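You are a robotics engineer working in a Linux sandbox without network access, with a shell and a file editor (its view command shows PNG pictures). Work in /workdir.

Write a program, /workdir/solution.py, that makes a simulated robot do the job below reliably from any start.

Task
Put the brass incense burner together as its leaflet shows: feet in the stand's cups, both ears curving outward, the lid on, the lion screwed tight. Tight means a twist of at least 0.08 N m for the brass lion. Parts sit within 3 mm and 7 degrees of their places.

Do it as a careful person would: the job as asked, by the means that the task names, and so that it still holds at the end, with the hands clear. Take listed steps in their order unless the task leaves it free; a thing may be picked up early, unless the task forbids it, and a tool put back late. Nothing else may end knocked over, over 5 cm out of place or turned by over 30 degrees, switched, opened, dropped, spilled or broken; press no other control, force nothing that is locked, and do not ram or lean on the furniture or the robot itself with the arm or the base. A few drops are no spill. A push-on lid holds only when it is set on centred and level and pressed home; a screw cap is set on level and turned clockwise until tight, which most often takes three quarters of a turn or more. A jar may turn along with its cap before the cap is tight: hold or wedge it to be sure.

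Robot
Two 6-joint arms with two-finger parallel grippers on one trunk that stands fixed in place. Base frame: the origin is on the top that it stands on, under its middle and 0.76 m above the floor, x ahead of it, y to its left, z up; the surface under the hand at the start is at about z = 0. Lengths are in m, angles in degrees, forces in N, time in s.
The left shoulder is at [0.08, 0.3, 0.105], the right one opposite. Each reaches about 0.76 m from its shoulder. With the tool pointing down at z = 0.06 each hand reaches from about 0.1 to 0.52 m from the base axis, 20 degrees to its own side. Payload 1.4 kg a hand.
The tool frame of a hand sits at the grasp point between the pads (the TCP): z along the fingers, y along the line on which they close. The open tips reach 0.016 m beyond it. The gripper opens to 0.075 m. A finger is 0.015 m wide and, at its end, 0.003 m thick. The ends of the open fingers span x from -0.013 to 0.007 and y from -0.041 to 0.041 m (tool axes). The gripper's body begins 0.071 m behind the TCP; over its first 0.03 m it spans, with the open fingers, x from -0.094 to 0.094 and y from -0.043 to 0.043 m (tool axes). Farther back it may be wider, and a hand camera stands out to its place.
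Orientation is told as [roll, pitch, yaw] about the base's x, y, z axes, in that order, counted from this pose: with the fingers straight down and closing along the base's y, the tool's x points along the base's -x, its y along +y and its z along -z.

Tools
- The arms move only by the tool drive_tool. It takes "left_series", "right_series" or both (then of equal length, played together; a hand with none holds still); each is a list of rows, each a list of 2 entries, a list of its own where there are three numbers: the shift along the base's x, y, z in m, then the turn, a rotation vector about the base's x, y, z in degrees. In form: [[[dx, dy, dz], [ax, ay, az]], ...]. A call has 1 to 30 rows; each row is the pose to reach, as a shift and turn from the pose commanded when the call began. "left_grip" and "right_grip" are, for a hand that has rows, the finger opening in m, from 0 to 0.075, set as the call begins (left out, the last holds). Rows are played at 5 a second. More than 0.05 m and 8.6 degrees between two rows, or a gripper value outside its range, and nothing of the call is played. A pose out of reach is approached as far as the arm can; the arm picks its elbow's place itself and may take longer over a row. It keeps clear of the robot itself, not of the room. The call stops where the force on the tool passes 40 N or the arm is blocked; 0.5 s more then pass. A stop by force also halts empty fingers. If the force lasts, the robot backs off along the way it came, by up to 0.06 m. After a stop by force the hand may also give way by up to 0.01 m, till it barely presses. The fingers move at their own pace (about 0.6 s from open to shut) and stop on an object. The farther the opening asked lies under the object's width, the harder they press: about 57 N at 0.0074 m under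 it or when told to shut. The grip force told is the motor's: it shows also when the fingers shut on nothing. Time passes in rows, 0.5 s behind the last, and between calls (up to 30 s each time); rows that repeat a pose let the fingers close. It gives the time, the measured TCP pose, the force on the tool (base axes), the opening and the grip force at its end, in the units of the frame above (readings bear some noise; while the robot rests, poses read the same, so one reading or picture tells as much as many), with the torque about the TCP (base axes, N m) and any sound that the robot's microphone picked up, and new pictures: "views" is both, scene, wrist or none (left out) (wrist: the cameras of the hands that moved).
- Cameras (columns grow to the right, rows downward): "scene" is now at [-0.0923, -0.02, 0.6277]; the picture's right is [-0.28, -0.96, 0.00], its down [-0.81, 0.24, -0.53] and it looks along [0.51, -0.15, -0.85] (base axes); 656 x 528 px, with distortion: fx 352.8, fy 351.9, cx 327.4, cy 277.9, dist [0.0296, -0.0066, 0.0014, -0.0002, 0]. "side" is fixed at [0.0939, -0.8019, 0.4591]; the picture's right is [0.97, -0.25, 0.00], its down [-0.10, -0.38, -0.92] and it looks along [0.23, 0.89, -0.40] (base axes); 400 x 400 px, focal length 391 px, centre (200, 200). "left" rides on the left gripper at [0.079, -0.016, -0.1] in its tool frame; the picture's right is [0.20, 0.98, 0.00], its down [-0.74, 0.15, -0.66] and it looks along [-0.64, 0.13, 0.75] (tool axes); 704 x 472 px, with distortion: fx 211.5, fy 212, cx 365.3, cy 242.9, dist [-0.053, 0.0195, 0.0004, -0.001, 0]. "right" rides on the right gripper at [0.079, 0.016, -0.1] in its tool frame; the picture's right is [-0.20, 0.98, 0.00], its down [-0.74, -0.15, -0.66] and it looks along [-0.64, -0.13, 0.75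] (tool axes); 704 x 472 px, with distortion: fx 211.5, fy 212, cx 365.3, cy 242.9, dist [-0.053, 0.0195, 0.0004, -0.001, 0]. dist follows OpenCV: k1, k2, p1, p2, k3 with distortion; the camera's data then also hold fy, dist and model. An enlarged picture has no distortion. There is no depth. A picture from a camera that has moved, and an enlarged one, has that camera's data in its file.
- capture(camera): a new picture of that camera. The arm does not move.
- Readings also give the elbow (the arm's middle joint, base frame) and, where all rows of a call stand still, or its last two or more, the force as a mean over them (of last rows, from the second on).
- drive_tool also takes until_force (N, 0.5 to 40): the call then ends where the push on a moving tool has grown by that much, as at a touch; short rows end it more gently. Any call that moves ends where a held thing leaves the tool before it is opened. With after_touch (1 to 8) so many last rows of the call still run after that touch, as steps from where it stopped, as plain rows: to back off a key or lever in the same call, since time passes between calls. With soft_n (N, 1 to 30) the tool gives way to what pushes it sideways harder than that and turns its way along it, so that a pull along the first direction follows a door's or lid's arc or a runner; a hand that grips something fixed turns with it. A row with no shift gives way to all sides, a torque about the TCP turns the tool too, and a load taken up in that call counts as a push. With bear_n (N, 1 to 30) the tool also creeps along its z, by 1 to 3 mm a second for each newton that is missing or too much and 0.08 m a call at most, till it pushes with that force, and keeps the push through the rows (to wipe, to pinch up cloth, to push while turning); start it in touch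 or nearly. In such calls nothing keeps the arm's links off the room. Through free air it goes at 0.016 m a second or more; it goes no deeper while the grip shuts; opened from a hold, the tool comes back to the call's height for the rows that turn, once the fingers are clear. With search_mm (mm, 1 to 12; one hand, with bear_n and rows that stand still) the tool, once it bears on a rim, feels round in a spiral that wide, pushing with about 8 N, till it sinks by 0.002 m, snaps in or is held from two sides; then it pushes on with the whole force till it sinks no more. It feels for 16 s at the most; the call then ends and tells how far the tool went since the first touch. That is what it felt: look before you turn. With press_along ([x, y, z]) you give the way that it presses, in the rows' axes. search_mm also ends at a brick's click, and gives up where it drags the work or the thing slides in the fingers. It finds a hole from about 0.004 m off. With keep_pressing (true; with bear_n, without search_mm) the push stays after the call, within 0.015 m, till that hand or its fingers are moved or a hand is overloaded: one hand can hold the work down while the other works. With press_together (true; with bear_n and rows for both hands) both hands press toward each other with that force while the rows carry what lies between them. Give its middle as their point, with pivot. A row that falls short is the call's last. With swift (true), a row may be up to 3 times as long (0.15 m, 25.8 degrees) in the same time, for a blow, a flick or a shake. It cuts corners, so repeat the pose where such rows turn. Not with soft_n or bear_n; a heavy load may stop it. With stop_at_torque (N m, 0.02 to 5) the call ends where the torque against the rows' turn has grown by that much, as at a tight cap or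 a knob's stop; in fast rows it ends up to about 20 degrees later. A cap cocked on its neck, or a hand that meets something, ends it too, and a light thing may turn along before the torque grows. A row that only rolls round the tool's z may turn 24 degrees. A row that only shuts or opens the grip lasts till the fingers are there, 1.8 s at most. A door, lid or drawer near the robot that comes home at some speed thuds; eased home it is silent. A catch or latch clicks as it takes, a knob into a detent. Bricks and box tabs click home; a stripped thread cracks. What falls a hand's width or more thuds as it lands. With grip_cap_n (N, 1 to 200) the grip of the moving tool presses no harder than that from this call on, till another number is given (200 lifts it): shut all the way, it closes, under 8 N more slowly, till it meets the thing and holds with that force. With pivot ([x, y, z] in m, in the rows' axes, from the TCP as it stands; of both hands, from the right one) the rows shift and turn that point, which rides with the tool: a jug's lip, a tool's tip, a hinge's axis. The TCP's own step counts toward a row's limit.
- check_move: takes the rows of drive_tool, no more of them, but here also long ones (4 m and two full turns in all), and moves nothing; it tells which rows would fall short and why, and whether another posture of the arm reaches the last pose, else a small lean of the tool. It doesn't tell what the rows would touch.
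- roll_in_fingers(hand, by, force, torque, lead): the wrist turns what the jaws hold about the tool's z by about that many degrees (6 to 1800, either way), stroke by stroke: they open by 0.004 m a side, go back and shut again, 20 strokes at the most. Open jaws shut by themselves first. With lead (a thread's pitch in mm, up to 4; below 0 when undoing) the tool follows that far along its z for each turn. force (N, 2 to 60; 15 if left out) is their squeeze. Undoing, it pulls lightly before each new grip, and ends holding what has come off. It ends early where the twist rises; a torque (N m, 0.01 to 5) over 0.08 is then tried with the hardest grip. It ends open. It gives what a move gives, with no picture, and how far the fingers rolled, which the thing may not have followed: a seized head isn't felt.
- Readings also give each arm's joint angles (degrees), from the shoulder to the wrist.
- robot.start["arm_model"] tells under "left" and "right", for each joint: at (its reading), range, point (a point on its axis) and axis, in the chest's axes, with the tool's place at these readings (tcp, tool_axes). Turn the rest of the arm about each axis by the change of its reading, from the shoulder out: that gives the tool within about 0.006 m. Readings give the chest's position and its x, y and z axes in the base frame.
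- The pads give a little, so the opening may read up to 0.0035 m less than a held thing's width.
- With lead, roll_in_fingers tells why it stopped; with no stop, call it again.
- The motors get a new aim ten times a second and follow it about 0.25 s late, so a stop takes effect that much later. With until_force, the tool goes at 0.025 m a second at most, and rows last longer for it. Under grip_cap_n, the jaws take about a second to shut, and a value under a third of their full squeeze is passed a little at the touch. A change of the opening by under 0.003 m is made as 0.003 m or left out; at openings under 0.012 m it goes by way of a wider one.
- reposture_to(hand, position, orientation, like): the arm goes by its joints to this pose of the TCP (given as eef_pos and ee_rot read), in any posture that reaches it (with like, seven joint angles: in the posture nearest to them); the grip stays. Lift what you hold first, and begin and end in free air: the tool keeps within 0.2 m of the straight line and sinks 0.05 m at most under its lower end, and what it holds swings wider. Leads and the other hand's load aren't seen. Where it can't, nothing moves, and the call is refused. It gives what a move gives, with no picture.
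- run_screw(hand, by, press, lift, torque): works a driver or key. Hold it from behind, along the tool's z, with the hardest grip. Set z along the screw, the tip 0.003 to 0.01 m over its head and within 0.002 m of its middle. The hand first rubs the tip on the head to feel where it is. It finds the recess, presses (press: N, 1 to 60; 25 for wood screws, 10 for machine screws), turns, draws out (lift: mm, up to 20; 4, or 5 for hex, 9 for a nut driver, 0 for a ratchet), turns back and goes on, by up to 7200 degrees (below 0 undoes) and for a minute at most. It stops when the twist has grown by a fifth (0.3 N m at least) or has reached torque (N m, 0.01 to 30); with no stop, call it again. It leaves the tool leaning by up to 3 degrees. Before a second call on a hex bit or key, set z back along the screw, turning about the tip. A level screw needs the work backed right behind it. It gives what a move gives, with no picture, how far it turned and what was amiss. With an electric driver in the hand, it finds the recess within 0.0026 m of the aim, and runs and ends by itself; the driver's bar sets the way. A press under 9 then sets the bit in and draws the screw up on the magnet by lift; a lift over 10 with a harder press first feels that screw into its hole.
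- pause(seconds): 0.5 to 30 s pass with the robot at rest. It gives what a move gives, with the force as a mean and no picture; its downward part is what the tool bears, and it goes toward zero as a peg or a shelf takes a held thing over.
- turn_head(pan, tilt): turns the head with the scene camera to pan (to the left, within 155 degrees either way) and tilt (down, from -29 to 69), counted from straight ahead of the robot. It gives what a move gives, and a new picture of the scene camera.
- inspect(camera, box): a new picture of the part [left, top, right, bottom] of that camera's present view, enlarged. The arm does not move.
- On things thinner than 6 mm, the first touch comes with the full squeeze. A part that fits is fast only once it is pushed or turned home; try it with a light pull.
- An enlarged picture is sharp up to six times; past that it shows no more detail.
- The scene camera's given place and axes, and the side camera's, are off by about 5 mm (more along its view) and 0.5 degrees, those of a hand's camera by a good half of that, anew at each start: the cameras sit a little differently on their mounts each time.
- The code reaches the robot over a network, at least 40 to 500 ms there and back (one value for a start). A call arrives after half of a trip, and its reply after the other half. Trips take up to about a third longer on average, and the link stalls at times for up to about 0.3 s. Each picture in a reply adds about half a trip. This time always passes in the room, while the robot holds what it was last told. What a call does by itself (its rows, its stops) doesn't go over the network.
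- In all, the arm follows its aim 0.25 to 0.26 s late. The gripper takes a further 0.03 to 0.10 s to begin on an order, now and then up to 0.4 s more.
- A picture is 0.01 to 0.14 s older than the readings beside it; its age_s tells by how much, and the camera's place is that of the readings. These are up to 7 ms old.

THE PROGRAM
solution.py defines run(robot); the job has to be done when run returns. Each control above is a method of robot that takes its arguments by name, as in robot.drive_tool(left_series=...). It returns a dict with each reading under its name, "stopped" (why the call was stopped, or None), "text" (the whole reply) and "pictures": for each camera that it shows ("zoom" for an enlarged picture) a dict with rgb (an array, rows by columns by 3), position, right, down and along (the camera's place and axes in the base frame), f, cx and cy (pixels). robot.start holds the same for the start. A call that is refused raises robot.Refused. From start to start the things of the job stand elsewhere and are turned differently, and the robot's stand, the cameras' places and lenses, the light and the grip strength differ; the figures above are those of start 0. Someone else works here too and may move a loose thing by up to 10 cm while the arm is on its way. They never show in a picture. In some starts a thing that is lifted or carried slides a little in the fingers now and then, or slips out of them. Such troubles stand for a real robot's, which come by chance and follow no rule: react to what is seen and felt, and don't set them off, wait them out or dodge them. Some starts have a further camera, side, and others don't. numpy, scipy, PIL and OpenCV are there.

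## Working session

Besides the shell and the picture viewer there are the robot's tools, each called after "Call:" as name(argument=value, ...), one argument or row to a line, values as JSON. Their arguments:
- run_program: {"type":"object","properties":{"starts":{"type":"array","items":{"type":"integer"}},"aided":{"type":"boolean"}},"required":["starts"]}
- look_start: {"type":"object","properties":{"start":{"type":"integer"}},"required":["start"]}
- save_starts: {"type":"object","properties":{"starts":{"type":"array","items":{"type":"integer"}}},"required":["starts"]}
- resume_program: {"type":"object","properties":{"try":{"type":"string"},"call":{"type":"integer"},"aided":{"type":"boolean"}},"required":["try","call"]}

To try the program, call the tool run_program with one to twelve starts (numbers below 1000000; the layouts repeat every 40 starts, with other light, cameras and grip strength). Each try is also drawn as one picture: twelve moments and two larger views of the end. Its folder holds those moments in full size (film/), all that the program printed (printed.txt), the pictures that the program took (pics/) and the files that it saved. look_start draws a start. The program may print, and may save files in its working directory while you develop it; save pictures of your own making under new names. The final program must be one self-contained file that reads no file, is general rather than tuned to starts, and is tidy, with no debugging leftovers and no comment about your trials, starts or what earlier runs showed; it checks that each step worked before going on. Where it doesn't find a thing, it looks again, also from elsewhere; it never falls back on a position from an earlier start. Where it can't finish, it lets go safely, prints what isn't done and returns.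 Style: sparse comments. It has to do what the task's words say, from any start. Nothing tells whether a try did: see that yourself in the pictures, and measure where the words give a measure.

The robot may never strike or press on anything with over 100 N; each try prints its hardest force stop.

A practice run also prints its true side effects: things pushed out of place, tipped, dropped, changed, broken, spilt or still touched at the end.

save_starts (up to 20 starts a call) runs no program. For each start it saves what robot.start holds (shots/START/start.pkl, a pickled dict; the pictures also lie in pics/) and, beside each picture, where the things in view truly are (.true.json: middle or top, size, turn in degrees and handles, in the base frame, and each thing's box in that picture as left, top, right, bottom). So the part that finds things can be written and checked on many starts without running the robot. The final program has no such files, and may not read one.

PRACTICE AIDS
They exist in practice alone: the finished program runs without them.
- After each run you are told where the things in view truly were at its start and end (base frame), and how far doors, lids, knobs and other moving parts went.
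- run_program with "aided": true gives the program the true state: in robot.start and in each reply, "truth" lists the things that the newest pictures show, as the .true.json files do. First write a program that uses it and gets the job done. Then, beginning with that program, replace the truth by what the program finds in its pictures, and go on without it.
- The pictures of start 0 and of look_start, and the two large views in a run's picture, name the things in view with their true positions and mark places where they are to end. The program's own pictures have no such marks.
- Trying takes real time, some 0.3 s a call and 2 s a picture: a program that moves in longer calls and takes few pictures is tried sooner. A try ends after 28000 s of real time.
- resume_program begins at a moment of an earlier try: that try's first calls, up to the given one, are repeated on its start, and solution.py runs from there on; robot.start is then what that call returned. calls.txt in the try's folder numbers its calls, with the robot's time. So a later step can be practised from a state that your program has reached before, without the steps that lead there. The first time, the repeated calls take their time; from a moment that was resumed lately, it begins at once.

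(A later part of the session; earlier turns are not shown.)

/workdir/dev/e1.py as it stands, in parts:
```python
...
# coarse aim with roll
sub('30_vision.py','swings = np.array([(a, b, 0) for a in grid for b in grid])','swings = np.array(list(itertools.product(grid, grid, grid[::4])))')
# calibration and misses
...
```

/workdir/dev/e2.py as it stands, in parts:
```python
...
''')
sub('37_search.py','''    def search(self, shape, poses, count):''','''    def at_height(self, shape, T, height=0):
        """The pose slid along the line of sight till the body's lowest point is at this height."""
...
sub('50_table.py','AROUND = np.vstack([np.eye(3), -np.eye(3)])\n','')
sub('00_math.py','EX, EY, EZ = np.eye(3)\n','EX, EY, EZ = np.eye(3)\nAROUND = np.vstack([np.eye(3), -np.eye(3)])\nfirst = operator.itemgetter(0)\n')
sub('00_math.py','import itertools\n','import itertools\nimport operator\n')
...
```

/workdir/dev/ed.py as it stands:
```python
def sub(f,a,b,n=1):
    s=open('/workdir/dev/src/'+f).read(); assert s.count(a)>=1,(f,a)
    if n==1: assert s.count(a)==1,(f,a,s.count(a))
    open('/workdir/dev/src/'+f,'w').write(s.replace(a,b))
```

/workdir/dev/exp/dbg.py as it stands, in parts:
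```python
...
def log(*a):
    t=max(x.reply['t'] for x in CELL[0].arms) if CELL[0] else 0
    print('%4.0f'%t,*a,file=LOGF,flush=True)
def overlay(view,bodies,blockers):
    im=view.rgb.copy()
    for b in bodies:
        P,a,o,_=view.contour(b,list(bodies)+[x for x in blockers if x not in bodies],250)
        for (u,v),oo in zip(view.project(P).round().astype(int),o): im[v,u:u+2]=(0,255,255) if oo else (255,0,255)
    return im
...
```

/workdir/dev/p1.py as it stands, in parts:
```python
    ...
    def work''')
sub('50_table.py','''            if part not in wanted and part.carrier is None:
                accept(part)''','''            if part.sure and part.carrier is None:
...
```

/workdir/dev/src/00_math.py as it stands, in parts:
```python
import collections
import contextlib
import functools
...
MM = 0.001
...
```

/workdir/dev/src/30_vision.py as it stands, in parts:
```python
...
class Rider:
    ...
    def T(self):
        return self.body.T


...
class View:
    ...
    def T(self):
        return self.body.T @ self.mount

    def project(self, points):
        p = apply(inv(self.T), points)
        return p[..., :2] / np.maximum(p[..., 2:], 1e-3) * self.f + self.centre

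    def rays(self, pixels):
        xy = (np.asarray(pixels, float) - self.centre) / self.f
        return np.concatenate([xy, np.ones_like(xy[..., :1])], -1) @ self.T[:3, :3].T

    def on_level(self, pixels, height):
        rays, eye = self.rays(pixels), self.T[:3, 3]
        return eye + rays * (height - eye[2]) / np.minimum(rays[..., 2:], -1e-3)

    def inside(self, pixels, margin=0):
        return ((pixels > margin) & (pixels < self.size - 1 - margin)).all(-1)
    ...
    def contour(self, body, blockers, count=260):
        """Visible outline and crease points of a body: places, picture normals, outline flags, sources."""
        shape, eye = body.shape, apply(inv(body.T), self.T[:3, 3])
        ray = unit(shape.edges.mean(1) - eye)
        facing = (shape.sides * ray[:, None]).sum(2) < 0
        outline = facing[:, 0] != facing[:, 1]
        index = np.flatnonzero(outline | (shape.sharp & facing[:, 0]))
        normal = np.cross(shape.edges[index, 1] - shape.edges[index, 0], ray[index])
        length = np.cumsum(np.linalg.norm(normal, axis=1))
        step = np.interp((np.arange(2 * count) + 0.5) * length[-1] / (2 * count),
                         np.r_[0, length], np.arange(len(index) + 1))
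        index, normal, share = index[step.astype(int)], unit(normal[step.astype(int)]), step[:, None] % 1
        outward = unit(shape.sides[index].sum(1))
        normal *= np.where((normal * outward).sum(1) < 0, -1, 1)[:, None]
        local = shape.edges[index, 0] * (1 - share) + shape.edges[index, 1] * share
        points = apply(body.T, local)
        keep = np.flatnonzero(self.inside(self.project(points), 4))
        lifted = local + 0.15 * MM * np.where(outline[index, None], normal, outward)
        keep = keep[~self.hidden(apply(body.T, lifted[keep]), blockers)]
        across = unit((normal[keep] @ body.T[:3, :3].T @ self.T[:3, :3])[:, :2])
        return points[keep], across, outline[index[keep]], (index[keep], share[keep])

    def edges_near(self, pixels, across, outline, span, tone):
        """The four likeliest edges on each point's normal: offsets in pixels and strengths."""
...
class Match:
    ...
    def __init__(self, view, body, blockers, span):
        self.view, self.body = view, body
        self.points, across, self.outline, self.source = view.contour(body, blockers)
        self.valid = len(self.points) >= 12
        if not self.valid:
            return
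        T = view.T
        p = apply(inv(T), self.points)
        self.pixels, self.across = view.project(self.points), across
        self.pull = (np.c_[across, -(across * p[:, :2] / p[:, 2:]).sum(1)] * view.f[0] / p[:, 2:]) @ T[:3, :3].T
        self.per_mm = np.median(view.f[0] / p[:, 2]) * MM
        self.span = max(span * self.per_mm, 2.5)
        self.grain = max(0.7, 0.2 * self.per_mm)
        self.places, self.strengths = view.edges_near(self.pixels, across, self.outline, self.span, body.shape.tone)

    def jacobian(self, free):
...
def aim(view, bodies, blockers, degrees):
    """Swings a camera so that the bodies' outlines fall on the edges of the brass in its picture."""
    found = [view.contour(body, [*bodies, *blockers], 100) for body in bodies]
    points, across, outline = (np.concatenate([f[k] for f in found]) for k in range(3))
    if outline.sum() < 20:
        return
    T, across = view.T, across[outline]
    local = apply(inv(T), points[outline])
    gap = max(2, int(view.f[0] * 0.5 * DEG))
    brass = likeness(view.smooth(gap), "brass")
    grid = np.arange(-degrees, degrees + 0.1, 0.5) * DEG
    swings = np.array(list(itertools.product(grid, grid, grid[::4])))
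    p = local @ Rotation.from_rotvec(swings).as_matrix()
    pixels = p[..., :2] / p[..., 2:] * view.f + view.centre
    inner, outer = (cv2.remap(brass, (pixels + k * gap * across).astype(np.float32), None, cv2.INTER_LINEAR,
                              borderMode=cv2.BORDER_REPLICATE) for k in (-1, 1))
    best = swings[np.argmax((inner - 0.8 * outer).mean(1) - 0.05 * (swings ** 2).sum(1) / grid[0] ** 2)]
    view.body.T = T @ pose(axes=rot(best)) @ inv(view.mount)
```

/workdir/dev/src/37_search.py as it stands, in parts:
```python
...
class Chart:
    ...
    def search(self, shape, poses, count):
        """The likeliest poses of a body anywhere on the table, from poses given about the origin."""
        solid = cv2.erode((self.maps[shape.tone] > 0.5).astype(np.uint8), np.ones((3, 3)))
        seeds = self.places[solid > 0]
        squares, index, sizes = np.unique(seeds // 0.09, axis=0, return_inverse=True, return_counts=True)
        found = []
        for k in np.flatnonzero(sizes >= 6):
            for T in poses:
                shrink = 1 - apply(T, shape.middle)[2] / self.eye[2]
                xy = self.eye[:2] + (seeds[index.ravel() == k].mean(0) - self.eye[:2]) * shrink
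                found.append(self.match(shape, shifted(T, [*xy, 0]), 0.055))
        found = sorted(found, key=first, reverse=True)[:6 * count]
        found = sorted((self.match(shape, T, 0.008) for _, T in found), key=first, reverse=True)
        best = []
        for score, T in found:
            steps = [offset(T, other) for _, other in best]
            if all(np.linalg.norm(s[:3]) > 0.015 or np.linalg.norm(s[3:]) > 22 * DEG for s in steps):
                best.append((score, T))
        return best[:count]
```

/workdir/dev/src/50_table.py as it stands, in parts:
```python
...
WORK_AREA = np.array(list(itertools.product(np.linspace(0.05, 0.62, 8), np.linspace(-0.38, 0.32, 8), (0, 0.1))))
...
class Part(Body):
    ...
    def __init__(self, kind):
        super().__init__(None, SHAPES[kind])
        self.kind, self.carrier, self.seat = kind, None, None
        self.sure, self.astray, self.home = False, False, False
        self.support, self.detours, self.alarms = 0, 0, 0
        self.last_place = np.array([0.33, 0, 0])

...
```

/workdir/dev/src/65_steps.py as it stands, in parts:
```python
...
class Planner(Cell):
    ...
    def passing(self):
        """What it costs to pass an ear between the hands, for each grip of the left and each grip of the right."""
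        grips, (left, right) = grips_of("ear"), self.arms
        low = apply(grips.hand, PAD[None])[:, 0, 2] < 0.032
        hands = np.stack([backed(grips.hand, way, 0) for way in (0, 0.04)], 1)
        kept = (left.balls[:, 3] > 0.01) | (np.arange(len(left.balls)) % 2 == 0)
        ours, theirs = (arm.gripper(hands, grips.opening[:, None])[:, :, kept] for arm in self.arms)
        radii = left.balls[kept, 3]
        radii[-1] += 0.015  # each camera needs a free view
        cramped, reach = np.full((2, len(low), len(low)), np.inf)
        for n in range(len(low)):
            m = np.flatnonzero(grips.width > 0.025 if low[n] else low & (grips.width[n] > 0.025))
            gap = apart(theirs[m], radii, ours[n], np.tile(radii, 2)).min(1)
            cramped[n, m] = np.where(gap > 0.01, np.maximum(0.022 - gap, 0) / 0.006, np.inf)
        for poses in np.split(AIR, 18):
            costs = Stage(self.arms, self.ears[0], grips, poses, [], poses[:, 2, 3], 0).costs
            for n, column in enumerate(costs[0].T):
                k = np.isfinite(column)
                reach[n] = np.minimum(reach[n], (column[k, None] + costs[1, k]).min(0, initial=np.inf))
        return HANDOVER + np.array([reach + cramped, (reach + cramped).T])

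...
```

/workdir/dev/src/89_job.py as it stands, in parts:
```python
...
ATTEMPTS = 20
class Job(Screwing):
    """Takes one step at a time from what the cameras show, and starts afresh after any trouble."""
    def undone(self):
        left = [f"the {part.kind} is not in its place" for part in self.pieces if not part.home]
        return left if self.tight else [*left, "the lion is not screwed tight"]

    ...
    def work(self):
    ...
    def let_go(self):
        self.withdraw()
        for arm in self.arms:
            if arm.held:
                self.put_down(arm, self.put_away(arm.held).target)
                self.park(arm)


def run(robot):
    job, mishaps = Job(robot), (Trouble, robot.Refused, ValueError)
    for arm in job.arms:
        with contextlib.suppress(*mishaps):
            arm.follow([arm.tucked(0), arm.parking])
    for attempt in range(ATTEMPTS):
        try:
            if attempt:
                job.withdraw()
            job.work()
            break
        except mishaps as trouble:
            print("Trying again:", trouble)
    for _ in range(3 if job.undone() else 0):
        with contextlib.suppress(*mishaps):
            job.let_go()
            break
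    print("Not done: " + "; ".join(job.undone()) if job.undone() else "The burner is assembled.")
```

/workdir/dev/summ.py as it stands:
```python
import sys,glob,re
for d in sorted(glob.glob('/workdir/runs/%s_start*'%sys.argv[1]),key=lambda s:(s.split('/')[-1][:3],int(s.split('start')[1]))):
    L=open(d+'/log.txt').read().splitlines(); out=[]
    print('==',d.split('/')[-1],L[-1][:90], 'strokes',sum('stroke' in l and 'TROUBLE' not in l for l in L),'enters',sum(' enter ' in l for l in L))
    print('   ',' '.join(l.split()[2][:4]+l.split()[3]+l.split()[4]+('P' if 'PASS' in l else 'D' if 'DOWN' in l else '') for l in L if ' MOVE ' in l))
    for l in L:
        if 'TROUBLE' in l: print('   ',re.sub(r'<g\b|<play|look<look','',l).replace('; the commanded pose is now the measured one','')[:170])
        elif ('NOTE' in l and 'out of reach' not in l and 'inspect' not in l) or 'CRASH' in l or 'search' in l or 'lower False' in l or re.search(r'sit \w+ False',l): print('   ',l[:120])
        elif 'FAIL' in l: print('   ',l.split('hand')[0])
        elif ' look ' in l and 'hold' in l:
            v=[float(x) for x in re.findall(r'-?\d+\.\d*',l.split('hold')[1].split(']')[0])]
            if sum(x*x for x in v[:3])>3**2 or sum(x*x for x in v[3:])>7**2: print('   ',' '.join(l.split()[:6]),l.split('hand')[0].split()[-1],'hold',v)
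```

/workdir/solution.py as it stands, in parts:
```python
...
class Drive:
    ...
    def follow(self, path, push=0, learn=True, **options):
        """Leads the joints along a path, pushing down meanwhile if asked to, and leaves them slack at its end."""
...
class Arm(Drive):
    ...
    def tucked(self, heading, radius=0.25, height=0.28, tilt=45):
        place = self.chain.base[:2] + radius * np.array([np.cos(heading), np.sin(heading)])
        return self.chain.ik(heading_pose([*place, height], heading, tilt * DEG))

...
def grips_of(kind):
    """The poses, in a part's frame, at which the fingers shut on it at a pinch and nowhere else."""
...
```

Call:
run_program(
  starts=[101,102,103,104,105,106,107,108,109,120,121,122],
  aided=true,
)

```text
start 101: the program ran to its end; ended at 1313 s after 639 calls; force stops 0; side effects: none; picture: runs/045_start101/film.png
truly, at the start (base frame, m): burner stand middle [0.297, 0.071, 0.017], turned -45.0 degrees; burner bowl middle [0.357, -0.134, 0.052], turned -39.0 degrees; burner lid middle [0.244, 0.225, 0.025], turned -35.0 degrees; burner ear middle [0.18, 0.14, 0.012], turned -83.0 degrees; burner ear middle [0.528, -0.042, 0.053], turned 46.0 degrees; brass lion middle [0.15, 0.021, 0.01], turned -176.0 degrees; burner leaflet middle [0.487, 0.218, 0.133], turned -45.0 degrees; wooden ear block middle [0.492, -0.029, 0.014], turned -44.0 degrees; sweets box leaflet middle [0.602, 0.432, 0.133], turned 135.0 degrees; dining chair middle [0.491, -0.207, -0.342], turned -132.0 degrees
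truly, at the end (base frame, m): burner stand middle [0.297, 0.071, 0.017], turned -45.0 degrees; burner bowl middle [0.297, 0.071, 0.078], turned 74.0 degrees; burner lid middle [0.297, 0.072, 0.148], turned 148.0 degrees; burner ear middle [0.277, 0.001, 0.128], turned -106.0 degrees; burner ear middle [0.317, 0.14, 0.128], turned 74.0 degrees; brass lion middle [0.297, 0.073, 0.189], turned 6.0 degrees; burner leaflet middle [0.487, 0.218, 0.133], turned -45.0 degrees
Trying again: stopped in row 1 (right hand): the held thing left the tool; the commanded pose is now the measured one
Trying again: the lion has swung in the fingers
The burner is assembled.

start 102: the program ran to its end; ended at 1146 s after 618 calls; force stops 0; side effects: none; picture: runs/045_start102/film.png
truly, at the start (base frame, m): burner stand middle [0.332, -0.035, 0.017], turned -45.0 degrees; burner bowl middle [0.301, -0.239, 0.052], turned -49.0 degrees; burner lid middle [0.228, 0.027, 0.025], turned -130.0 degrees; burner ear middle [0.434, 0.001, 0.02], turned 63.0 degrees; burner ear middle [0.517, -0.142, 0.053], turned 20.0 degrees; brass lion middle [0.12, -0.034, 0.01], turned -119.0 degrees; wooden ear block middle [0.491, -0.114, 0.014], turned -70.0 degrees; burner leaflet middle [0.522, 0.112, 0.133], turned -45.0 degrees; sweets box leaflet middle [0.637, 0.326, 0.133], turned 135.0 degrees; dining chair middle [0.526, -0.313, -0.342], turned -132.0 degrees
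truly, at the end (base frame, m): burner stand middle [0.332, -0.035, 0.017], turned -45.0 degrees; burner bowl middle [0.333, -0.035, 0.078], turned 74.0 degrees; burner lid middle [0.333, -0.035, 0.148], turned 27.0 degrees; burner ear middle [0.312, -0.105, 0.128], turned -106.0 degrees; burner ear middle [0.353, 0.034, 0.128], turned 74.0 degrees; brass lion middle [0.333, -0.033, 0.189], turned -4.0 degrees; fish sauce bottle cap middle [-0.12, -0.163, 0.264], turned 155.0 degrees; fish sauce bottle middle [-0.12, -0.163, 0.134], turned 155.0 degrees
Trying again: stopped in row 6 (right hand): the held thing left the tool; the commanded pose is now the measured one
The burner is assembled.

start 103: the program ran to its end; ended at 1518 s after 680 calls; force stops 0; side effects: none; picture: runs/045_start103/film.png
truly, at the start (base frame, m): burner stand middle [0.216, 0.079, 0.017], turned 140.0 degrees; burner bowl middle [0.382, -0.088, 0.052], turned -42.0 degrees; burner lid middle [0.262, 0.221, 0.025], turned -85.0 degrees; burner ear middle [0.47, 0.033, 0.053], turned 34.0 degrees; burner ear middle [0.509, -0.025, 0.053], turned 34.0 degrees; brass lion middle [0.289, 0.003, 0.023], turned -35.0 degrees; burner leaflet middle [0.487, 0.218, 0.133], turned -45.0 degrees; wooden ear block middle [0.477, -0.004, 0.014], turned -56.0 degrees; sweets box leaflet middle [0.602, 0.432, 0.133], turned 135.0 degrees; dining chair middle [0.491, -0.207, -0.342], turned -132.0 degrees
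truly, at the end (base frame, m): burner stand middle [0.216, 0.079, 0.017], turned 140.0 degrees; burner bowl middle [0.216, 0.08, 0.078], turned -100.0 degrees; burner lid middle [0.217, 0.08, 0.148], turned 107.0 degrees; burner ear middle [0.204, 0.009, 0.128], turned -100.0 degrees; burner ear middle [0.228, 0.151, 0.128], turned 80.0 degrees; brass lion middle [0.218, 0.082, 0.189], turned -49.0 degrees; burner leaflet middle [0.487, 0.218, 0.133], turned -45.0 degrees
Trying again: the ear has been moved
Trying again: the lion is not where it was expected
The burner is assembled.

start 104: the program ran to its end; ended at 1154 s after 602 calls; force stops 0; side effects: none; picture: runs/045_start104/film.png
truly, at the start (base frame, m): burner stand middle [0.199, 0.052, 0.017], turned -139.0 degrees; burner bowl middle [0.38, -0.153, 0.052], turned -76.0 degrees; burner lid middle [0.273, 0.199, 0.025], turned -60.0 degrees; burner ear middle [0.457, 0.023, 0.053], turned 32.0 degrees; burner ear middle [0.33, 0.039, 0.012], turned 112.0 degrees; brass lion middle [0.111, -0.077, 0.01], turned -117.0 degrees; burner leaflet middle [0.522, 0.183, 0.133], turned -45.0 degrees; wooden ear block middle [0.463, -0.015, 0.014], turned -58.0 degrees; sweets box leaflet middle [0.637, 0.397, 0.133], turned 135.0 degrees; dining chair middle [0.526, -0.242, -0.342], turned -132.0 degrees
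truly, at the end (base frame, m): burner stand middle [0.199, 0.052, 0.017], turned -139.0 degrees; burner bowl middle [0.199, 0.051, 0.078], turned 100.0 degrees; burner lid middle [0.199, 0.051, 0.148], turned 132.0 degrees; burner ear middle [0.186, 0.123, 0.128], turned 100.0 degrees; burner ear middle [0.212, -0.02, 0.128], turned -80.0 degrees; brass lion middle [0.198, 0.049, 0.189], turned 167.0 degrees
The burner is assembled.

start 105: the program ran to its end; ended at 1124 s after 589 calls; force stops 0; side effects: none; picture: runs/045_start105/film.png
truly, at the start (base frame, m): burner stand middle [0.328, 0.047, 0.017], turned -48.0 degrees; burner bowl middle [0.405, -0.126, 0.052], turned -15.0 degrees; burner lid middle [0.267, 0.184, 0.025], turned 148.0 degrees; burner ear middle [0.223, -0.036, 0.012], turned 147.0 degrees; burner ear middle [0.564, -0.072, 0.053], turned 39.0 degrees; brass lion middle [0.185, -0.125, 0.01], turned -21.0 degrees; burner leaflet middle [0.522, 0.183, 0.133], turned -45.0 degrees; wooden ear block middle [0.53, -0.055, 0.014], turned -51.0 degrees; sweets box leaflet middle [0.637, 0.397, 0.133], turned 135.0 degrees; dining chair middle [0.526, -0.242, -0.342], turned -132.0 degrees
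truly, at the end (base frame, m): burner stand middle [0.328, 0.047, 0.017], turned -48.0 degrees; burner bowl middle [0.329, 0.047, 0.078], turned 71.0 degrees; burner lid middle [0.329, 0.048, 0.148], turned -47.0 degrees; burner ear middle [0.305, -0.021, 0.128], turned -109.0 degrees; burner ear middle [0.352, 0.116, 0.128], turned 71.0 degrees; brass lion middle [0.328, 0.05, 0.189], turned 4.0 degrees
The burner is assembled.

start 106: the program ran to its end; ended at 1207 s after 645 calls; force stops 0; side effects: none; picture: runs/045_start106/film.png
truly, at the start (base frame, m): burner stand middle [0.332, 0.035, 0.017], turned -45.0 degrees; burner bowl middle [0.261, -0.154, 0.052], turned -39.0 degrees; burner lid middle [0.273, 0.173, 0.025], turned -94.0 degrees; burner ear middle [0.379, 0.139, 0.02], turned -158.0 degrees; burner ear middle [0.475, -0.16, 0.053], turned 22.0 degrees; brass lion middle [0.227, -0.024, 0.01], turned 60.0 degrees; wooden ear block middle [0.448, -0.133, 0.014], turned -68.0 degrees; burner leaflet middle [0.523, 0.183, 0.133], turned -45.0 degrees; sweets box leaflet middle [0.637, 0.397, 0.133], turned 135.0 degrees; dining chair middle [0.526, -0.242, -0.342], turned -132.0 degrees
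truly, at the end (base frame, m): burner stand middle [0.332, 0.035, 0.017], turned -45.0 degrees; burner bowl middle [0.333, 0.036, 0.078], turned 74.0 degrees; burner lid middle [0.333, 0.037, 0.148], turned 31.0 degrees; burner ear middle [0.313, -0.034, 0.128], turned -106.0 degrees; burner ear middle [0.352, 0.106, 0.128], turned 74.0 degrees; brass lion middle [0.333, 0.038, 0.189], turned 5.0 degrees
Trying again: the bowl is not where it was expected
The burner is assembled.

start 107: the program ran to its end; ended at 1182 s after 626 calls; force stops 0; side effects: none; picture: runs/045_start107/film.png
truly, at the start (base frame, m): burner stand middle [0.342, 0.075, 0.017], turned -51.0 degrees; burner bowl middle [0.45, -0.154, 0.052], turned -27.0 degrees; burner lid middle [0.233, 0.16, 0.025], turned -150.0 degrees; burner ear middle [0.493, 0.0, 0.053], turned 55.0 degrees; burner ear middle [0.55, -0.04, 0.053], turned 55.0 degrees; brass lion middle [0.248, -0.061, 0.01], turned -130.0 degrees; burner leaflet middle [0.522, 0.183, 0.133], turned -45.0 degrees; wooden ear block middle [0.513, -0.032, 0.014], turned -35.0 degrees; sweets box leaflet middle [0.637, 0.397, 0.133], turned 135.0 degrees; dining chair middle [0.526, -0.242, -0.342], turned -132.0 degrees
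truly, at the end (base frame, m): burner stand middle [0.342, 0.075, 0.017], turned -51.0 degrees; burner bowl middle [0.342, 0.076, 0.078], turned 68.0 degrees; burner lid middle [0.342, 0.077, 0.148], turned -30.0 degrees; burner ear middle [0.315, 0.009, 0.128], turned -112.0 degrees; burner ear middle [0.369, 0.144, 0.128], turned 68.0 degrees; brass lion middle [0.341, 0.078, 0.189], turned 54.0 degrees
The burner is assembled.

start 108: the program ran to its end; ended at 1179 s after 625 calls; force stops 0; side effects: none; picture: runs/045_start108/film.png
truly, at the start (base frame, m): burner stand middle [0.297, 0.071, 0.017], turned -45.0 degrees; burner bowl middle [0.27, -0.117, 0.052], turned -66.0 degrees; burner lid middle [0.233, 0.216, 0.025], turned -18.0 degrees; burner ear middle [0.343, 0.178, 0.012], turned -20.0 degrees; burner ear middle [0.212, 0.019, 0.012], turned -140.0 degrees; brass lion middle [0.163, 0.128, 0.01], turned 94.0 degrees; burner leaflet middle [0.487, 0.218, 0.133], turned -45.0 degrees; wooden ear block middle [0.463, 0.004, 0.014], turned -45.0 degrees; sweets box leaflet middle [0.602, 0.432, 0.133], turned 135.0 degrees; dining chair middle [0.491, -0.207, -0.342], turned -132.0 degrees
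truly, at the end (base frame, m): burner stand middle [0.297, 0.071, 0.017], turned -45.0 degrees; burner bowl middle [0.297, 0.071, 0.078], turned -166.0 degrees; burner lid middle [0.296, 0.07, 0.148], turned 102.0 degrees; burner ear middle [0.367, 0.088, 0.128], turned 14.0 degrees; burner ear middle [0.227, 0.053, 0.128], turned -166.0 degrees; brass lion middle [0.298, 0.069, 0.189], turned -121.0 degrees; burner leaflet middle [0.487, 0.218, 0.133], turned -45.0 degrees
The burner is assembled.

start 109: the program ran to its end; ended at 1229 s after 641 calls; force stops 0; side effects: none; picture: runs/045_start109/film.png
truly, at the start (base frame, m): burner stand middle [0.28, 0.032, 0.017], turned 137.0 degrees; burner bowl middle [0.312, -0.189, 0.052], turned -65.0 degrees; burner lid middle [0.305, 0.172, 0.025], turned -46.0 degrees; burner ear middle [0.34, 0.127, 0.012], turned 62.0 degrees; burner ear middle [0.487, -0.116, 0.053], turned 43.0 degrees; brass lion middle [0.213, -0.072, 0.01], turned 146.0 degrees; burner leaflet middle [0.524, 0.185, 0.133], turned -45.0 degrees; wooden ear block middle [0.452, -0.101, 0.014], turned -47.0 degrees; sweets box leaflet middle [0.637, 0.397, 0.133], turned 135.0 degrees; dining chair middle [0.526, -0.242, -0.342], turned -132.0 degrees
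truly, at the end (base frame, m): burner stand middle [0.28, 0.032, 0.017], turned 137.0 degrees; burner bowl middle [0.28, 0.032, 0.078], turned -104.0 degrees; burner lid middle [0.28, 0.032, 0.148], turned -176.0 degrees; burner ear middle [0.262, -0.038, 0.128], turned -104.0 degrees; burner ear middle [0.299, 0.102, 0.128], turned 76.0 degrees; brass lion middle [0.279, 0.034, 0.189], turned 41.0 degrees
The burner is assembled.

start 120: the program ran to its end; ended at 1250 s after 641 calls; force stops 0; side effects: none; picture: runs/045_start120/film.png
truly, at the start (base frame, m): burner stand middle [0.237, -0.033, 0.017], turned -98.0 degrees; burner bowl middle [0.298, -0.244, 0.052], turned -94.0 degrees; burner lid middle [0.405, 0.001, 0.025], turned -173.0 degrees; burner ear middle [0.428, -0.234, 0.053], turned 8.0 degrees; burner ear middle [0.337, -0.095, 0.012], turned 66.0 degrees; brass lion middle [0.462, -0.104, 0.01], turned 56.0 degrees; wooden ear block middle [0.418, -0.27, 0.014], turned -82.0 degrees; burner leaflet middle [0.599, -0.14, 0.133], turned -90.0 degrees; dining chair middle [0.301, -0.443, -0.342], turned -177.0 degrees
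truly, at the end (base frame, m): burner stand middle [0.237, -0.033, 0.017], turned -98.0 degrees; burner bowl middle [0.237, -0.033, 0.078], turned -99.0 degrees; burner lid middle [0.237, -0.033, 0.148], turned -28.0 degrees; burner ear middle [0.249, 0.038, 0.128], turned 81.0 degrees; burner ear middle [0.226, -0.105, 0.128], turned -99.0 degrees; brass lion middle [0.235, -0.033, 0.189], turned 107.0 degrees; wooden ear block middle [0.419, -0.27, 0.014], turned -82.0 degrees; fish sauce bottle cap middle [-0.05, 0.12, 0.264], turned 110.0 degrees; fish sauce bottle middle [-0.05, 0.12, 0.134], turned 110.0 degrees
Trying again: stopped in row 8 (left hand): the held thing left the tool; the commanded pose is now the measured one
The burner is assembled.

start 121: the program ran to its end; ended at 1199 s after 644 calls; force stops 0; side effects: none; picture: runs/045_start121/film.png
truly, at the start (base frame, m): burner stand middle [0.336, 0.043, 0.017], turned -47.0 degrees; burner bowl middle [0.44, -0.146, 0.052], turned -68.0 degrees; burner lid middle [0.218, 0.097, 0.025], turned -53.0 degrees; burner ear middle [0.159, -0.017, 0.012], turned -179.0 degrees; burner ear middle [0.54, -0.027, 0.053], turned 51.0 degrees; brass lion middle [0.217, -0.025, 0.01], turned 12.0 degrees; burner leaflet middle [0.526, 0.187, 0.133], turned -46.0 degrees; wooden ear block middle [0.504, -0.016, 0.014], turned -39.0 degrees; sweets box leaflet middle [0.637, 0.397, 0.133], turned 135.0 degrees; dining chair middle [0.526, -0.242, -0.342], turned -132.0 degrees
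truly, at the end (base frame, m): burner stand middle [0.336, 0.043, 0.017], turned -47.0 degrees; burner bowl middle [0.336, 0.043, 0.078], turned 72.0 degrees; burner lid middle [0.336, 0.044, 0.148], turned 74.0 degrees; burner ear middle [0.314, -0.025, 0.128], turned -108.0 degrees; burner ear middle [0.359, 0.112, 0.128], turned 72.0 degrees; brass lion middle [0.335, 0.043, 0.189], turned 144.0 degrees
Trying again: the bowl is not where it was expected
Trying again: stopped in row 12 (left hand): the held thing left the tool; the commanded pose is now the measured one
The burner is assembled.

start 122: the program ran to its end; ended at 1031 s after 599 calls; force stops 0; side effects: none; picture: runs/045_start122/film.png
truly, at the start (base frame, m): burner stand middle [0.31, -0.11, 0.017], turned -90.0 degrees; burner bowl middle [0.147, -0.183, 0.052], turned -92.0 degrees; burner lid middle [0.39, 0.0, 0.025], turned -90.0 degrees; burner ear middle [0.326, 0.076, 0.012], turned 11.0 degrees; burner ear middle [0.293, -0.335, 0.053], turned -9.0 degrees; brass lion middle [0.217, 0.018, 0.01], turned -130.0 degrees; wooden ear block middle [0.284, -0.298, 0.014], turned -99.0 degrees; burner leaflet middle [0.549, -0.14, 0.133], turned -90.0 degrees
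truly, at the end (base frame, m): burner stand middle [0.31, -0.11, 0.017], turned -90.0 degrees; burner bowl middle [0.31, -0.111, 0.078], turned 29.0 degrees; burner lid middle [0.309, -0.11, 0.148], turned 80.0 degrees; burner ear middle [0.247, -0.145, 0.128], turned -151.0 degrees; burner ear middle [0.373, -0.075, 0.128], turned 29.0 degrees; brass lion middle [0.311, -0.109, 0.189], turned -51.0 degrees; wooden ear block middle [0.283, -0.296, 0.014], turned -99.0 degrees; fish sauce bottle cap middle [-0.1, 0.12, 0.264], turned 110.0 degrees
The burner is assembled.
```

```bash
cd /workdir/dev; for d in /workdir/runs/045_start*; do echo "$(basename $d)"; grep TWIST $d/log.txt | cut -c1-150; done; python3 summ.py 045
```

```text
045_start101
1253 TWIST Fz [11.  12.3 11.2 11.3] Mz cNm [14.9 20.  20.8 19.1] free [7.9 5.2 6.4 5.6]
1298 TWIST Fz [11.  12.2 13.1 12.5] Mz cNm [19.9 18.2 18.6 19.4] free [4.2 6.8 6.9 8.6]
045_start102
1089 TWIST Fz [10.3 10.   9.5 11.1] Mz cNm [ 6.9 17.7 17.8 11. ] free [12.3  5.   8.7 12.3]
1132 TWIST Fz [11.3  9.1 12.7 10.8] Mz cNm [18.8 11.  16.6 20.8] free [ 5.  10.3  4.9  6.9]
045_start103
1498 TWIST Fz [12.  11.3 12.5 11.4] Mz cNm [27.  23.  13.8 15. ] free [1.8 0.8 5.7 6. ]
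045_start104
1100 TWIST Fz [9.8 9.8 9.1 9.5] Mz cNm [16.9  6.9  7.3 15.4] free [ 5.  10.1  6.7  6.6]
1139 TWIST Fz [11.2 13.4 13.3 10.6] Mz cNm [17.7 18.4 20.  24.2] free [4.  5.8 7.5 5.2]
045_start105
1073 TWIST Fz [12.5 12.2 11.  10.6] Mz cNm [15.1 25.6 20.1 14.7] free [ 6.6  2.7  8.6 10.5]
1110 TWIST Fz [10.3  9.4 11.9 15. ] Mz cNm [12.2 20.8 21.6 15.4] free [ 9.8  6.1  5.1 10. ]
045_start106
1153 TWIST Fz [10.  11.2 11.5 10.9] Mz cNm [20.7 15.7 20.2 20.9] free [ 3.   9.7 10.8  5.8]
1192 TWIST Fz [ 9.5  9.2 11.8 12.1] Mz cNm [14.9 18.6 19.4 19.9] free [7.9 3.3 8.  5.3]
045_start107
1130 TWIST Fz [13.8 12.  10.8 10.3] Mz cNm [17.7 16.8 16.6  7.2] free [ 5.1  6.6  5.  10.8]
1168 TWIST Fz [13.2 12.1 10.5  8.8] Mz cNm [12.3 21.2 17.4 15.4] free [9.3 7.9 5.7 9.4]
045_start108
1127 TWIST Fz [10.7  9.1 14.4 13.2] Mz cNm [16.2 18.1 18.7 14.8] free [8.  3.9 6.3 7.3]
1162 TWIST Fz [14.7 14.2 14.4 13. ] Mz cNm [13.4 11.6 10.3  0.9] free [ 6.3 10.7 11.7  9.2]
045_start109
1177 TWIST Fz [10.9 10.2  9.7  9.6] Mz cNm [15.  16.6 16.2 17.6] free [4.  6.4 7.4 4.1]
1215 TWIST Fz [10.3 11.4 11.4 10.2] Mz cNm [14.9 17.7 21.8 17.8] free [9.8 4.8 5.1 5.3]
045_start120
1193 TWIST Fz [11.3 11.6 12.3 10.7] Mz cNm [16.7 25.8 22.  21.4] free [4.8 4.4 6.4 5. ]
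1234 TWIST Fz [12.7  9.8 12.7 13.9] Mz cNm [20.4 19.6 19.9 22.1] free [7.8 4.3 5.  4.9]
045_start121
1144 TWIST Fz [ 9.8  9.4 14.9 12.5] Mz cNm [14.5 13.9 12.7 17.6] free [ 5.2  8.1 10.   8.1]
1183 TWIST Fz [12.  13.2 11.2 13. ] Mz cNm [ 7.7 13.5 13.1 10. ] free [8.3 6.1 5.2 9.8]
045_start122
 974 TWIST Fz [7.  9.1 8.7 9.6] Mz cNm [12.4 17.7 20.  17.4] free [6.3 5.4 3.3 5.6]
1016 TWIST Fz [8.8 8.5 8.2 6.8] Mz cNm [ 6.8  4.2 10.2  9.5] free [6.  6.6 5.7 5. ]
== 045_start101 1311 END calls 639 cpu 222 [] strokes 16 enters 1
    bowl0.2r ear0.0r ear7.2lP ear1.1r lid0.0r lid0.0r lion3.4l lion0.0r
     144   lower False [ 2.4  5.3  8.5  0.2 -0.4  0.1]
     508 TROUBLE stopped in row 1 (right hand): the held thing left the tool @ play<follow<travel
     715 TROUBLE the lion has swung in the fingers @ <watch<lower
     715  look 53 l FAIL x2 lid:0.60/0.60 stand:-1.00/-1.00 bowl:0.67/0.49 ear:0.61/0.65 ear:0.62/0.83 lion:0.52/0.50 
== 045_start102 1145 END calls 618 cpu 161 [] strokes 16 enters 1
    ear9.7rD bowl0.4r ear0.0r ear1.4r ear3.4r lid0.0r lion1.2r
     263 TROUBLE stopped in row 6 (right hand): the held thing left the tool @ play<follow<slide<pick
== 045_start103 1516 END calls 680 cpu 221 [] strokes 18 enters 5
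    lion7.3rD lion7.3rD lion7.4rD bowl0.2l ear1.1l ear0.1r lid1.1l lion1.1l
      99 TROUBLE the ear has been moved @ glance<glance<approach<pick<advance
     144 TROUBLE the lion is not where it was expected @ <approach<pick<advance
     144  look 6 r FAIL x2 lion:0.08/0.00 
    512 look 30 r ok x1 ear:0.82/0.85 hold [2.7, 1.7, -0.5, -1.2, 0.7, 1.2]
== 045_start104 1153 END calls 602 cpu 172 [] strokes 15 enters 1
    lion9.4rD bowl0.9r ear0.0r ear9.4lP ear0.1r lid0.0r lion3.6r
    568 look 47 r ok x1 lion:0.68/0.74 hold [-1.8, -0.1, 2.4, -0.6, -1.6, -0.7]
== 045_start105 1123 END calls 589 cpu 142 [] strokes 16 enters 1
    bowl0.1r ear0.0r ear2.7r ear6.9lP ear0.0r lid0.0r lion2.9l
    219 look 15 r ok x1 ear:0.63/0.72 hold [-0.2, 1.1, -7.6, 0.6, 7.1, 1.2]
== 045_start106 1206 END calls 645 cpu 192 [] strokes 16 enters 1
    ear8.7rD bowl0.3l bowl0.2r ear0.0r ear1.4r lid0.0r lion2.8r
     168 TROUBLE the bowl is not where it was expected @ <approach<pick<advance
     168  look 10 l FAIL x2 bowl:0.07/0.05 
== 045_start107 1181 END calls 626 cpu 166 [] strokes 15 enters 1
    bowl0.1r ear0.0r ear9.4rP ear4.5lP ear0.0r lid0.0r lion3.3r
    214 look 17 r ok x1 ear:0.63/0.79 hold [-1.3, -0.7, 3.6, 0.4, -3.7, -0.4]
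== 045_start108 1178 END calls 625 cpu 185 [] strokes 15 enters 1
    ear12.3lD ear13.0rD bowl0.7r ear5.8rP ear0.9l ear4.5r lid0.0r lion8.0l
    468 look 38 r ok x1 ear:0.79/0.71 hold [-1.4, 2.9, 0.3, 0.1, -0.2, 6.4]
== 045_start109 1228 END calls 641 cpu 192 [] strokes 15 enters 1
    ear12.5rD lion9.0lD bowl0.1l ear0.0r ear6.4lP ear0.2r lid0.3l lion3.2r
== 045_start120 1248 END calls 641 cpu 159 [] strokes 16 enters 1
    ear12.5rD bowl0.1l ear6.4rP ear0.1l ear0.1r lid0.0l lid0.0l lion4.4r
     500 TROUBLE stopped in row 8 (left hand): the held thing left the tool @ play<follow<slide<pick
    559 look 43 l ok x1 lid:0.32/0.49 hold [2.9, -0.8, -0.4, -0.4, -0.7, 0.4]
    569 look 44 l ok x2 lid:0.48/0.68 hold [3.4, 0.8, -0.6, -1.0, 7.7, -1.5]
    654 look 52 r ok x1 lion:0.63/0.57 hold [-2.6, -0.1, 1.6, -2.2, -2.0, -1.1]
== 045_start121 1199 END calls 644 cpu 217 [] strokes 15 enters 1
    bowl0.5r bowl1.4r ear0.0r ear7.6lP ear1.0r lid0.0r lion3.5l lion2.6r
      85 TROUBLE the bowl is not where it was expected @ <approach<pick<advance
      85  look 5 r FAIL x2 bowl:0.04/0.02 
    228 look 16 r ok x1 ear:0.69/0.81 hold [1.6, 0.1, 4.3, 0.7, 1.1, 0.8]
     559 TROUBLE stopped in row 12 (left hand): the held thing left the tool @ play<follow<slide<pick
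== 045_start122 1030 END calls 599 cpu 141 [] strokes 15 enters 1
    bowl0.3l ear8.1lP ear0.6r ear0.6r lid0.0l lion0.1l
     435   lower False [ 0.7 -0.8  4.7  0.6  0.1 -0. ]
```

```bash
cd /workdir/dev; export OMP_NUM_THREADS=1 OPENBLAS_NUM_THREADS=1; cat > unused.py <<'E'
import ast,re,glob,collections
src=''.join(open(f).read() for f in sorted(glob.glob('src/[0-8]*.py'))); tree=ast.parse(src)
loads=collections.Counter(); stores=collections.Counter()
for n in ast.walk(tree):
    if isinstance(n,ast.Name): (loads if isinstance(n.ctx,ast.Load) else stores)[n.id]+=1
    elif isinstance(n,ast.Attribute): (loads if isinstance(n.ctx,ast.Load) else stores)[n.attr]+=1
    elif isinstance(n,(ast.FunctionDef,ast.ClassDef)): stores[n.name]+=1
    elif isinstance(n,ast.alias): stores[n.asname or n.name]+=1
print('never read:',[k for k in stores if not loads[k]])
for f in ast.walk(tree):
    if isinstance(f,ast.FunctionDef):
        l={n.id for n in ast.walk(f) if isinstance(n,ast.Name) and isinstance(n.ctx,ast.Load)}
        s={n.id for n in ast.walk(f) if isinstance(n,ast.Name) and isinstance(n.ctx,ast.Store)}|{a.arg for a in f.args.args}
        u=s-l-{'_','self'}
        if u: print(f.name,u)
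E
python3 unused.py; cat src/20_mesh.py; grep -n "^\s*#\|  # " src/*.py | grep -v -- "-----" | cut -c1-170
```

```text
never read: ['on_level', '_', 'source', 'squares', 'right']
search {'squares'}
passing {'right'}


# ---------------------------------------------------------------- meshes (millimetres in, metres out)

def lathe(profile, at=(0, 0, 0), axis=EZ, sides=48):
    """Rings of a turned body, from (radius, height) pairs that run counter-clockwise round its section."""
    axis = unit(axis)
    u = unit(np.cross(EY if abs(axis[1]) < 0.9 else EZ, axis))
    turn = np.arange(sides)[:, None] * 2 * np.pi / sides
    circle = np.cos(turn) * u + np.sin(turn) * np.cross(axis, u)
    return np.array([at + max(r, 1e-3) * circle + h * axis for r, h in profile])


def rod(start, end, r0, r1=None, sides=12):
    axis = np.subtract(end, start)
    length = np.linalg.norm(axis)
    return lathe([(0, 0), (r0, 0), (r1 or r0, length), (0, length)], start, axis, sides)


def egg(centre, radii, lean=0, sides=20):
    arc = np.linspace(0, np.pi, sides // 2 + 1)
    ball = lathe(zip(np.sin(arc), -np.cos(arc)), sides=sides)
    return (ball * radii) @ rot(EX * lean * DEG).T + centre


def oblong(x, y, z, half_x, half_y, lean=0):
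    corners = np.array([[1, -1, 0], [1, 1, 0], [-1, 1, 0], [-1, -1, 0]]) * [half_x, half_y, 0]
    return corners @ rot(EY * lean * DEG).T + [x, y, z]


def capped(rings):
    rings = np.array(rings, float)
    ends = [r.mean(0) + (r - r.mean(0)) * 1e-4 for r in (rings[0], rings[-1])]
    return np.array([ends[0], *rings, ends[1]])


def box(x, y, z0, z1, half_x, half_y):
    return capped([oblong(x, y, z, half_x, half_y) for z in (z0, z1)])


def thinned(points, spacing):
    return points[np.unique(np.round(points[:, :3] / spacing), axis=0, return_index=True)[1]]


def directions(count):
    """Unit vectors spread evenly over the sphere."""
    z, turn = (2 * np.arange(count) + 1) / count - 1, np.arange(count) * np.pi * (3 - 5 ** 0.5)
    return np.c_[np.sqrt(1 - z * z) * np.cos(turn), np.sqrt(1 - z * z) * np.sin(turn), z]


class Shape:
    """Quads and edges of a body that is made of several stacks of rings."""

    def __init__(self, stacks, crease=32, tone="brass", spacing=2):
        self.tone, self.spacing = tone, spacing * MM
        quads, normals, edges, sides = [], [], [], []
        for rings in stacks:
            rings = rings * MM
            ahead = np.roll(rings, -1, 1)
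            q = np.stack([rings[:-1], ahead[:-1], ahead[1:], rings[1:]], 2)
            n = unit(np.cross(q[:, :, 2] - q[:, :, 0], q[:, :, 3] - q[:, :, 1]))
            quads.append(q.reshape(-1, 4, 3))
            normals.append(n.reshape(-1, 3))
            edges += [np.stack([rings[1:-1], ahead[1:-1]], 2), np.stack([rings[:-1], rings[1:]], 2)]
            sides += [np.stack([n[:-1], n[1:]], 2), np.stack([n, np.roll(n, 1, 1)], 2)]
        self.quads, self.normals = np.concatenate(quads), np.concatenate(normals)
        self.edges = np.concatenate([e.reshape(-1, 2, 3) for e in edges])
        self.sides = np.concatenate([s.reshape(-1, 2, 3) for s in sides])
        self.sharp = (self.sides[:, 0] * self.sides[:, 1]).sum(1) < np.cos(crease * DEG)
        corners = self.quads.reshape(-1, 3)
        self.middle = (corners.min(0) + corners.max(0)) / 2
        self.half = corners.max(0) - self.middle
        self.radius = np.linalg.norm(corners - self.middle, axis=1).max()

    def surface(self):
        """Points all over the surface, each with its normal."""
        points = []
        for q, normal in zip(self.quads, self.normals):
            lengths = np.linalg.norm(q - np.roll(q, -1, 0), axis=1) / self.spacing * 1.5
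            s = np.linspace(0, 1, int(lengths[::2].max()) + 2)[:, None, None]
            t = np.linspace(0, 1, int(lengths[1::2].max()) + 2)[:, None]
            grid = ((q[0] + s * (q[1] - q[0])) * (1 - t) + (q[3] + s * (q[2] - q[3])) * t).reshape(-1, 3)
            points.append(np.c_[grid, np.broadcast_to(normal, grid.shape)])
        return thinned(np.concatenate(points), self.spacing)

    def cloud(self):
        return self.surface[:, :3].copy()

    def sparse(self):
        return thinned(self.cloud, self.radius / 10)

    def trees(self):
        return cKDTree(self.cloud), cKDTree(thinned(self.cloud, 0.006))

    def hull(self):
        return self.cloud[ConvexHull(self.cloud).vertices]

    def depth(self, points):
        """How deep the deepest of these points lies inside."""
        points = points[(np.abs(points - self.middle) < self.half).all(1)]
        distances, index = self.trees[0].query(points)
        depths = ((self.cloud[index] - points) * self.surface[index, 3:]).sum(1)
        return depths[depths > 0.8 * distances].max(initial=0)
src/25_parts.py:68:# Which of its own directions points down when a part rests on the table, the usual ways first.
src/25_parts.py:82:# Sections of a finger: z, the x of its sloping edge, and the y of its inner and outer face.
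src/45_hand.py:24:# Balls along the links, each as a blend of the skeleton's points.
src/60_plan.py:5:# A grip's fields hold one grip or a whole stack of them.
src/60_plan.py:7:# A move ends on a seat, or in the other hand with the grip taken, or else on the table.
src/60_plan.py:10:# How far the fingers may point up a part's own axis: as a rule, and at the most.
src/65_steps.py:8:# One part's turn: the seats that it may take, where they lie, and the things that are in the way by then.
src/65_steps.py:77:        radii[-1] += 0.015  # each camera needs a free view
src/70_handle.py:5:# How deep each part goes into its seat, its weight, the grip on it, and the height of the end that goes in first.
src/80_screw.py:7:# How far off the lion's length the fingers may shut. Past the first angle they nudge its snout, so only clockwise.
src/80_screw.py:10:# Squeeze and downward push. Under the firm push the lid turns along only at about twice the twist asked for.
```

```bash
cd /workdir/dev; export OMP_NUM_THREADS=1 OPENBLAS_NUM_THREADS=1; cat > /tmp/e.py <<'E'
from ed import sub
sub('00_math.py','''import collections
''','''"""Assembles the brass incense burner: bowl on the stand, ears in their sockets, lid on, lion screwed tight.

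Meshes of the parts are fitted to the pictures, which also correct the arms' readings. Each move is planned
from what is seen, steered by sight and checked afterwards.
"""
import collections
''')
sub('30_vision.py','''    def rays(self, pixels):
        xy = (np.asarray(pixels, float) - self.centre) / self.f
        return np.concatenate([xy, np.ones_like(xy[..., :1])], -1) @ self.T[:3, :3].T

    def on_level(self, pixels, height):
        rays, eye = self.rays(pixels), self.T[:3, 3]
        return eye + rays * (height - eye[2]) / np.minimum(rays[..., 2:], -1e-3)

''','')
sub('30_vision.py','places, picture normals, outline flags, sources."""','places, picture normals and outline flags."""')
sub('30_vision.py','outline[index[keep]], (index[keep], share[keep])','outline[index[keep]]')
sub('30_vision.py','self.points, across, self.outline, self.source = view.contour(body, blockers)','self.points, across, outline = view.contour(body, blockers)')
sub('30_vision.py','''        self.pixels, self.across = view.project(self.points), across
''','')
sub('30_vision.py','''        self.per_mm = np.median(view.f[0] / p[:, 2]) * MM
        self.span = max(span * self.per_mm, 2.5)
        self.grain = max(0.7, 0.2 * self.per_mm)
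        self.places, self.strengths = view.edges_near(self.pixels, across, self.outline, self.span, body.shape.tone)
''','''        per_mm, pixels = np.median(view.f[0] / p[:, 2]) * MM, view.project(self.points)
        self.span, self.grain = max(span * per_mm, 2.5), max(0.7, 0.2 * per_mm)
        self.places, self.strengths = view.edges_near(pixels, across, outline, self.span, body.shape.tone)
''')
sub('30_vision.py','''    points, across, outline = (np.concatenate([f[k] for f in found]) for k in range(3))''','''    points, across, outline = map(np.concatenate, zip(*found))''')
sub('37_search.py','squares, index, sizes =','_, index, sizes =')
sub('65_steps.py','grips, (left, right) = grips_of("ear"), self.arms','grips, left = grips_of("ear"), self.arms[0]')
sub('50_table.py','self.last_place = np.array([0.33, 0, 0])','self.last_place = WORK_AREA.mean(0) * [1, 1, 0]')
s=open('src/89_job.py').read()
s=s[:s.index('def run(robot):')]+'''def run(robot):
    job = Job(robot)
    for arm in job.arms:
        with contextlib.suppress(Trouble, robot.Refused):
            arm.follow([arm.tucked(0), arm.parking])
    for attempt in range(ATTEMPTS):
        try:
            if attempt:
                job.withdraw()
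            job.work()
            break
        except Exception as trouble:
            print("Trying again:", trouble)
    for _ in range(3 if job.undone() else 0):
        try:
            job.let_go()
            break
        except Exception as trouble:
            print("Cannot let go yet:", trouble)
    print("Not done: " + "; ".join(job.undone()) if job.undone() else "The burner is assembled.")
'''
open('src/89_job.py','w').write(s)
E
PYTHONPATH=. python3 /tmp/e.py; sed -i 's/P,a,o,_=view.contour/P,a,o=view.contour/' exp/dbg.py; grep -n "\.rays(\|\.pixels\|\.per_mm\|\.across\b\|match\.outline\|m\.outline" src/*.py; python3 unused.py
cat >> exp/full.py <<'E'
_withdraw=Job.withdraw
def withdraw(self):
    import sys
    e=PRINTED and PRINTED[-1]
    if e and not isinstance(e,Trouble): log('CRASH caught',''.join(traceback.format_exception(e)))
    PRINTED.clear(); _withdraw(self)
Job.withdraw=withdraw
PRINTED=[]; _print=print
def print(*a,**k):
    PRINTED.extend(x for x in a if isinstance(x,Exception)); _print(*a,**k)
E
./mk.sh src/[0-8]*.py; cp ../solution.py final_a.py; python3 -c "
import importlib.util,time;t=time.time()
s=importlib.util.spec_from_file_location('s','/workdir/solution.py');m=importlib.util.module_from_spec(s);s.loader.exec_module(m);print('ok',time.time()-t)"; wc ../solution.py; awk 'length>120' ../solution.py; grep -n "open(\|pickle\|truth\|log(\|print(" ../solution.py
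```

```text
never read: ['_']
ok 0.8826110363006592
  2471  14958 124366 ../solution.py
654:        bright = np.log(view.smooth(max(1, round(band * view.f[0] / 1.6))).max(2) + 10)
2206:        bright = np.log(cv2.remap(view.smooth(2).max(2), view.project(points)[None].astype(np.float32), None,
2282:    def swing_open(self, sweep, end):
2297:        self.swing_open(sweep, sweep.low)
2327:            before = self.swing_open(sweep, sweep.low + room)
2464:            print("Trying again:", trouble)
2470:            print("Cannot let go yet:", trouble)
2471:    print("Not done: " + "; ".join(job.undone()) if job.undone() else "The burner is assembled.")
```

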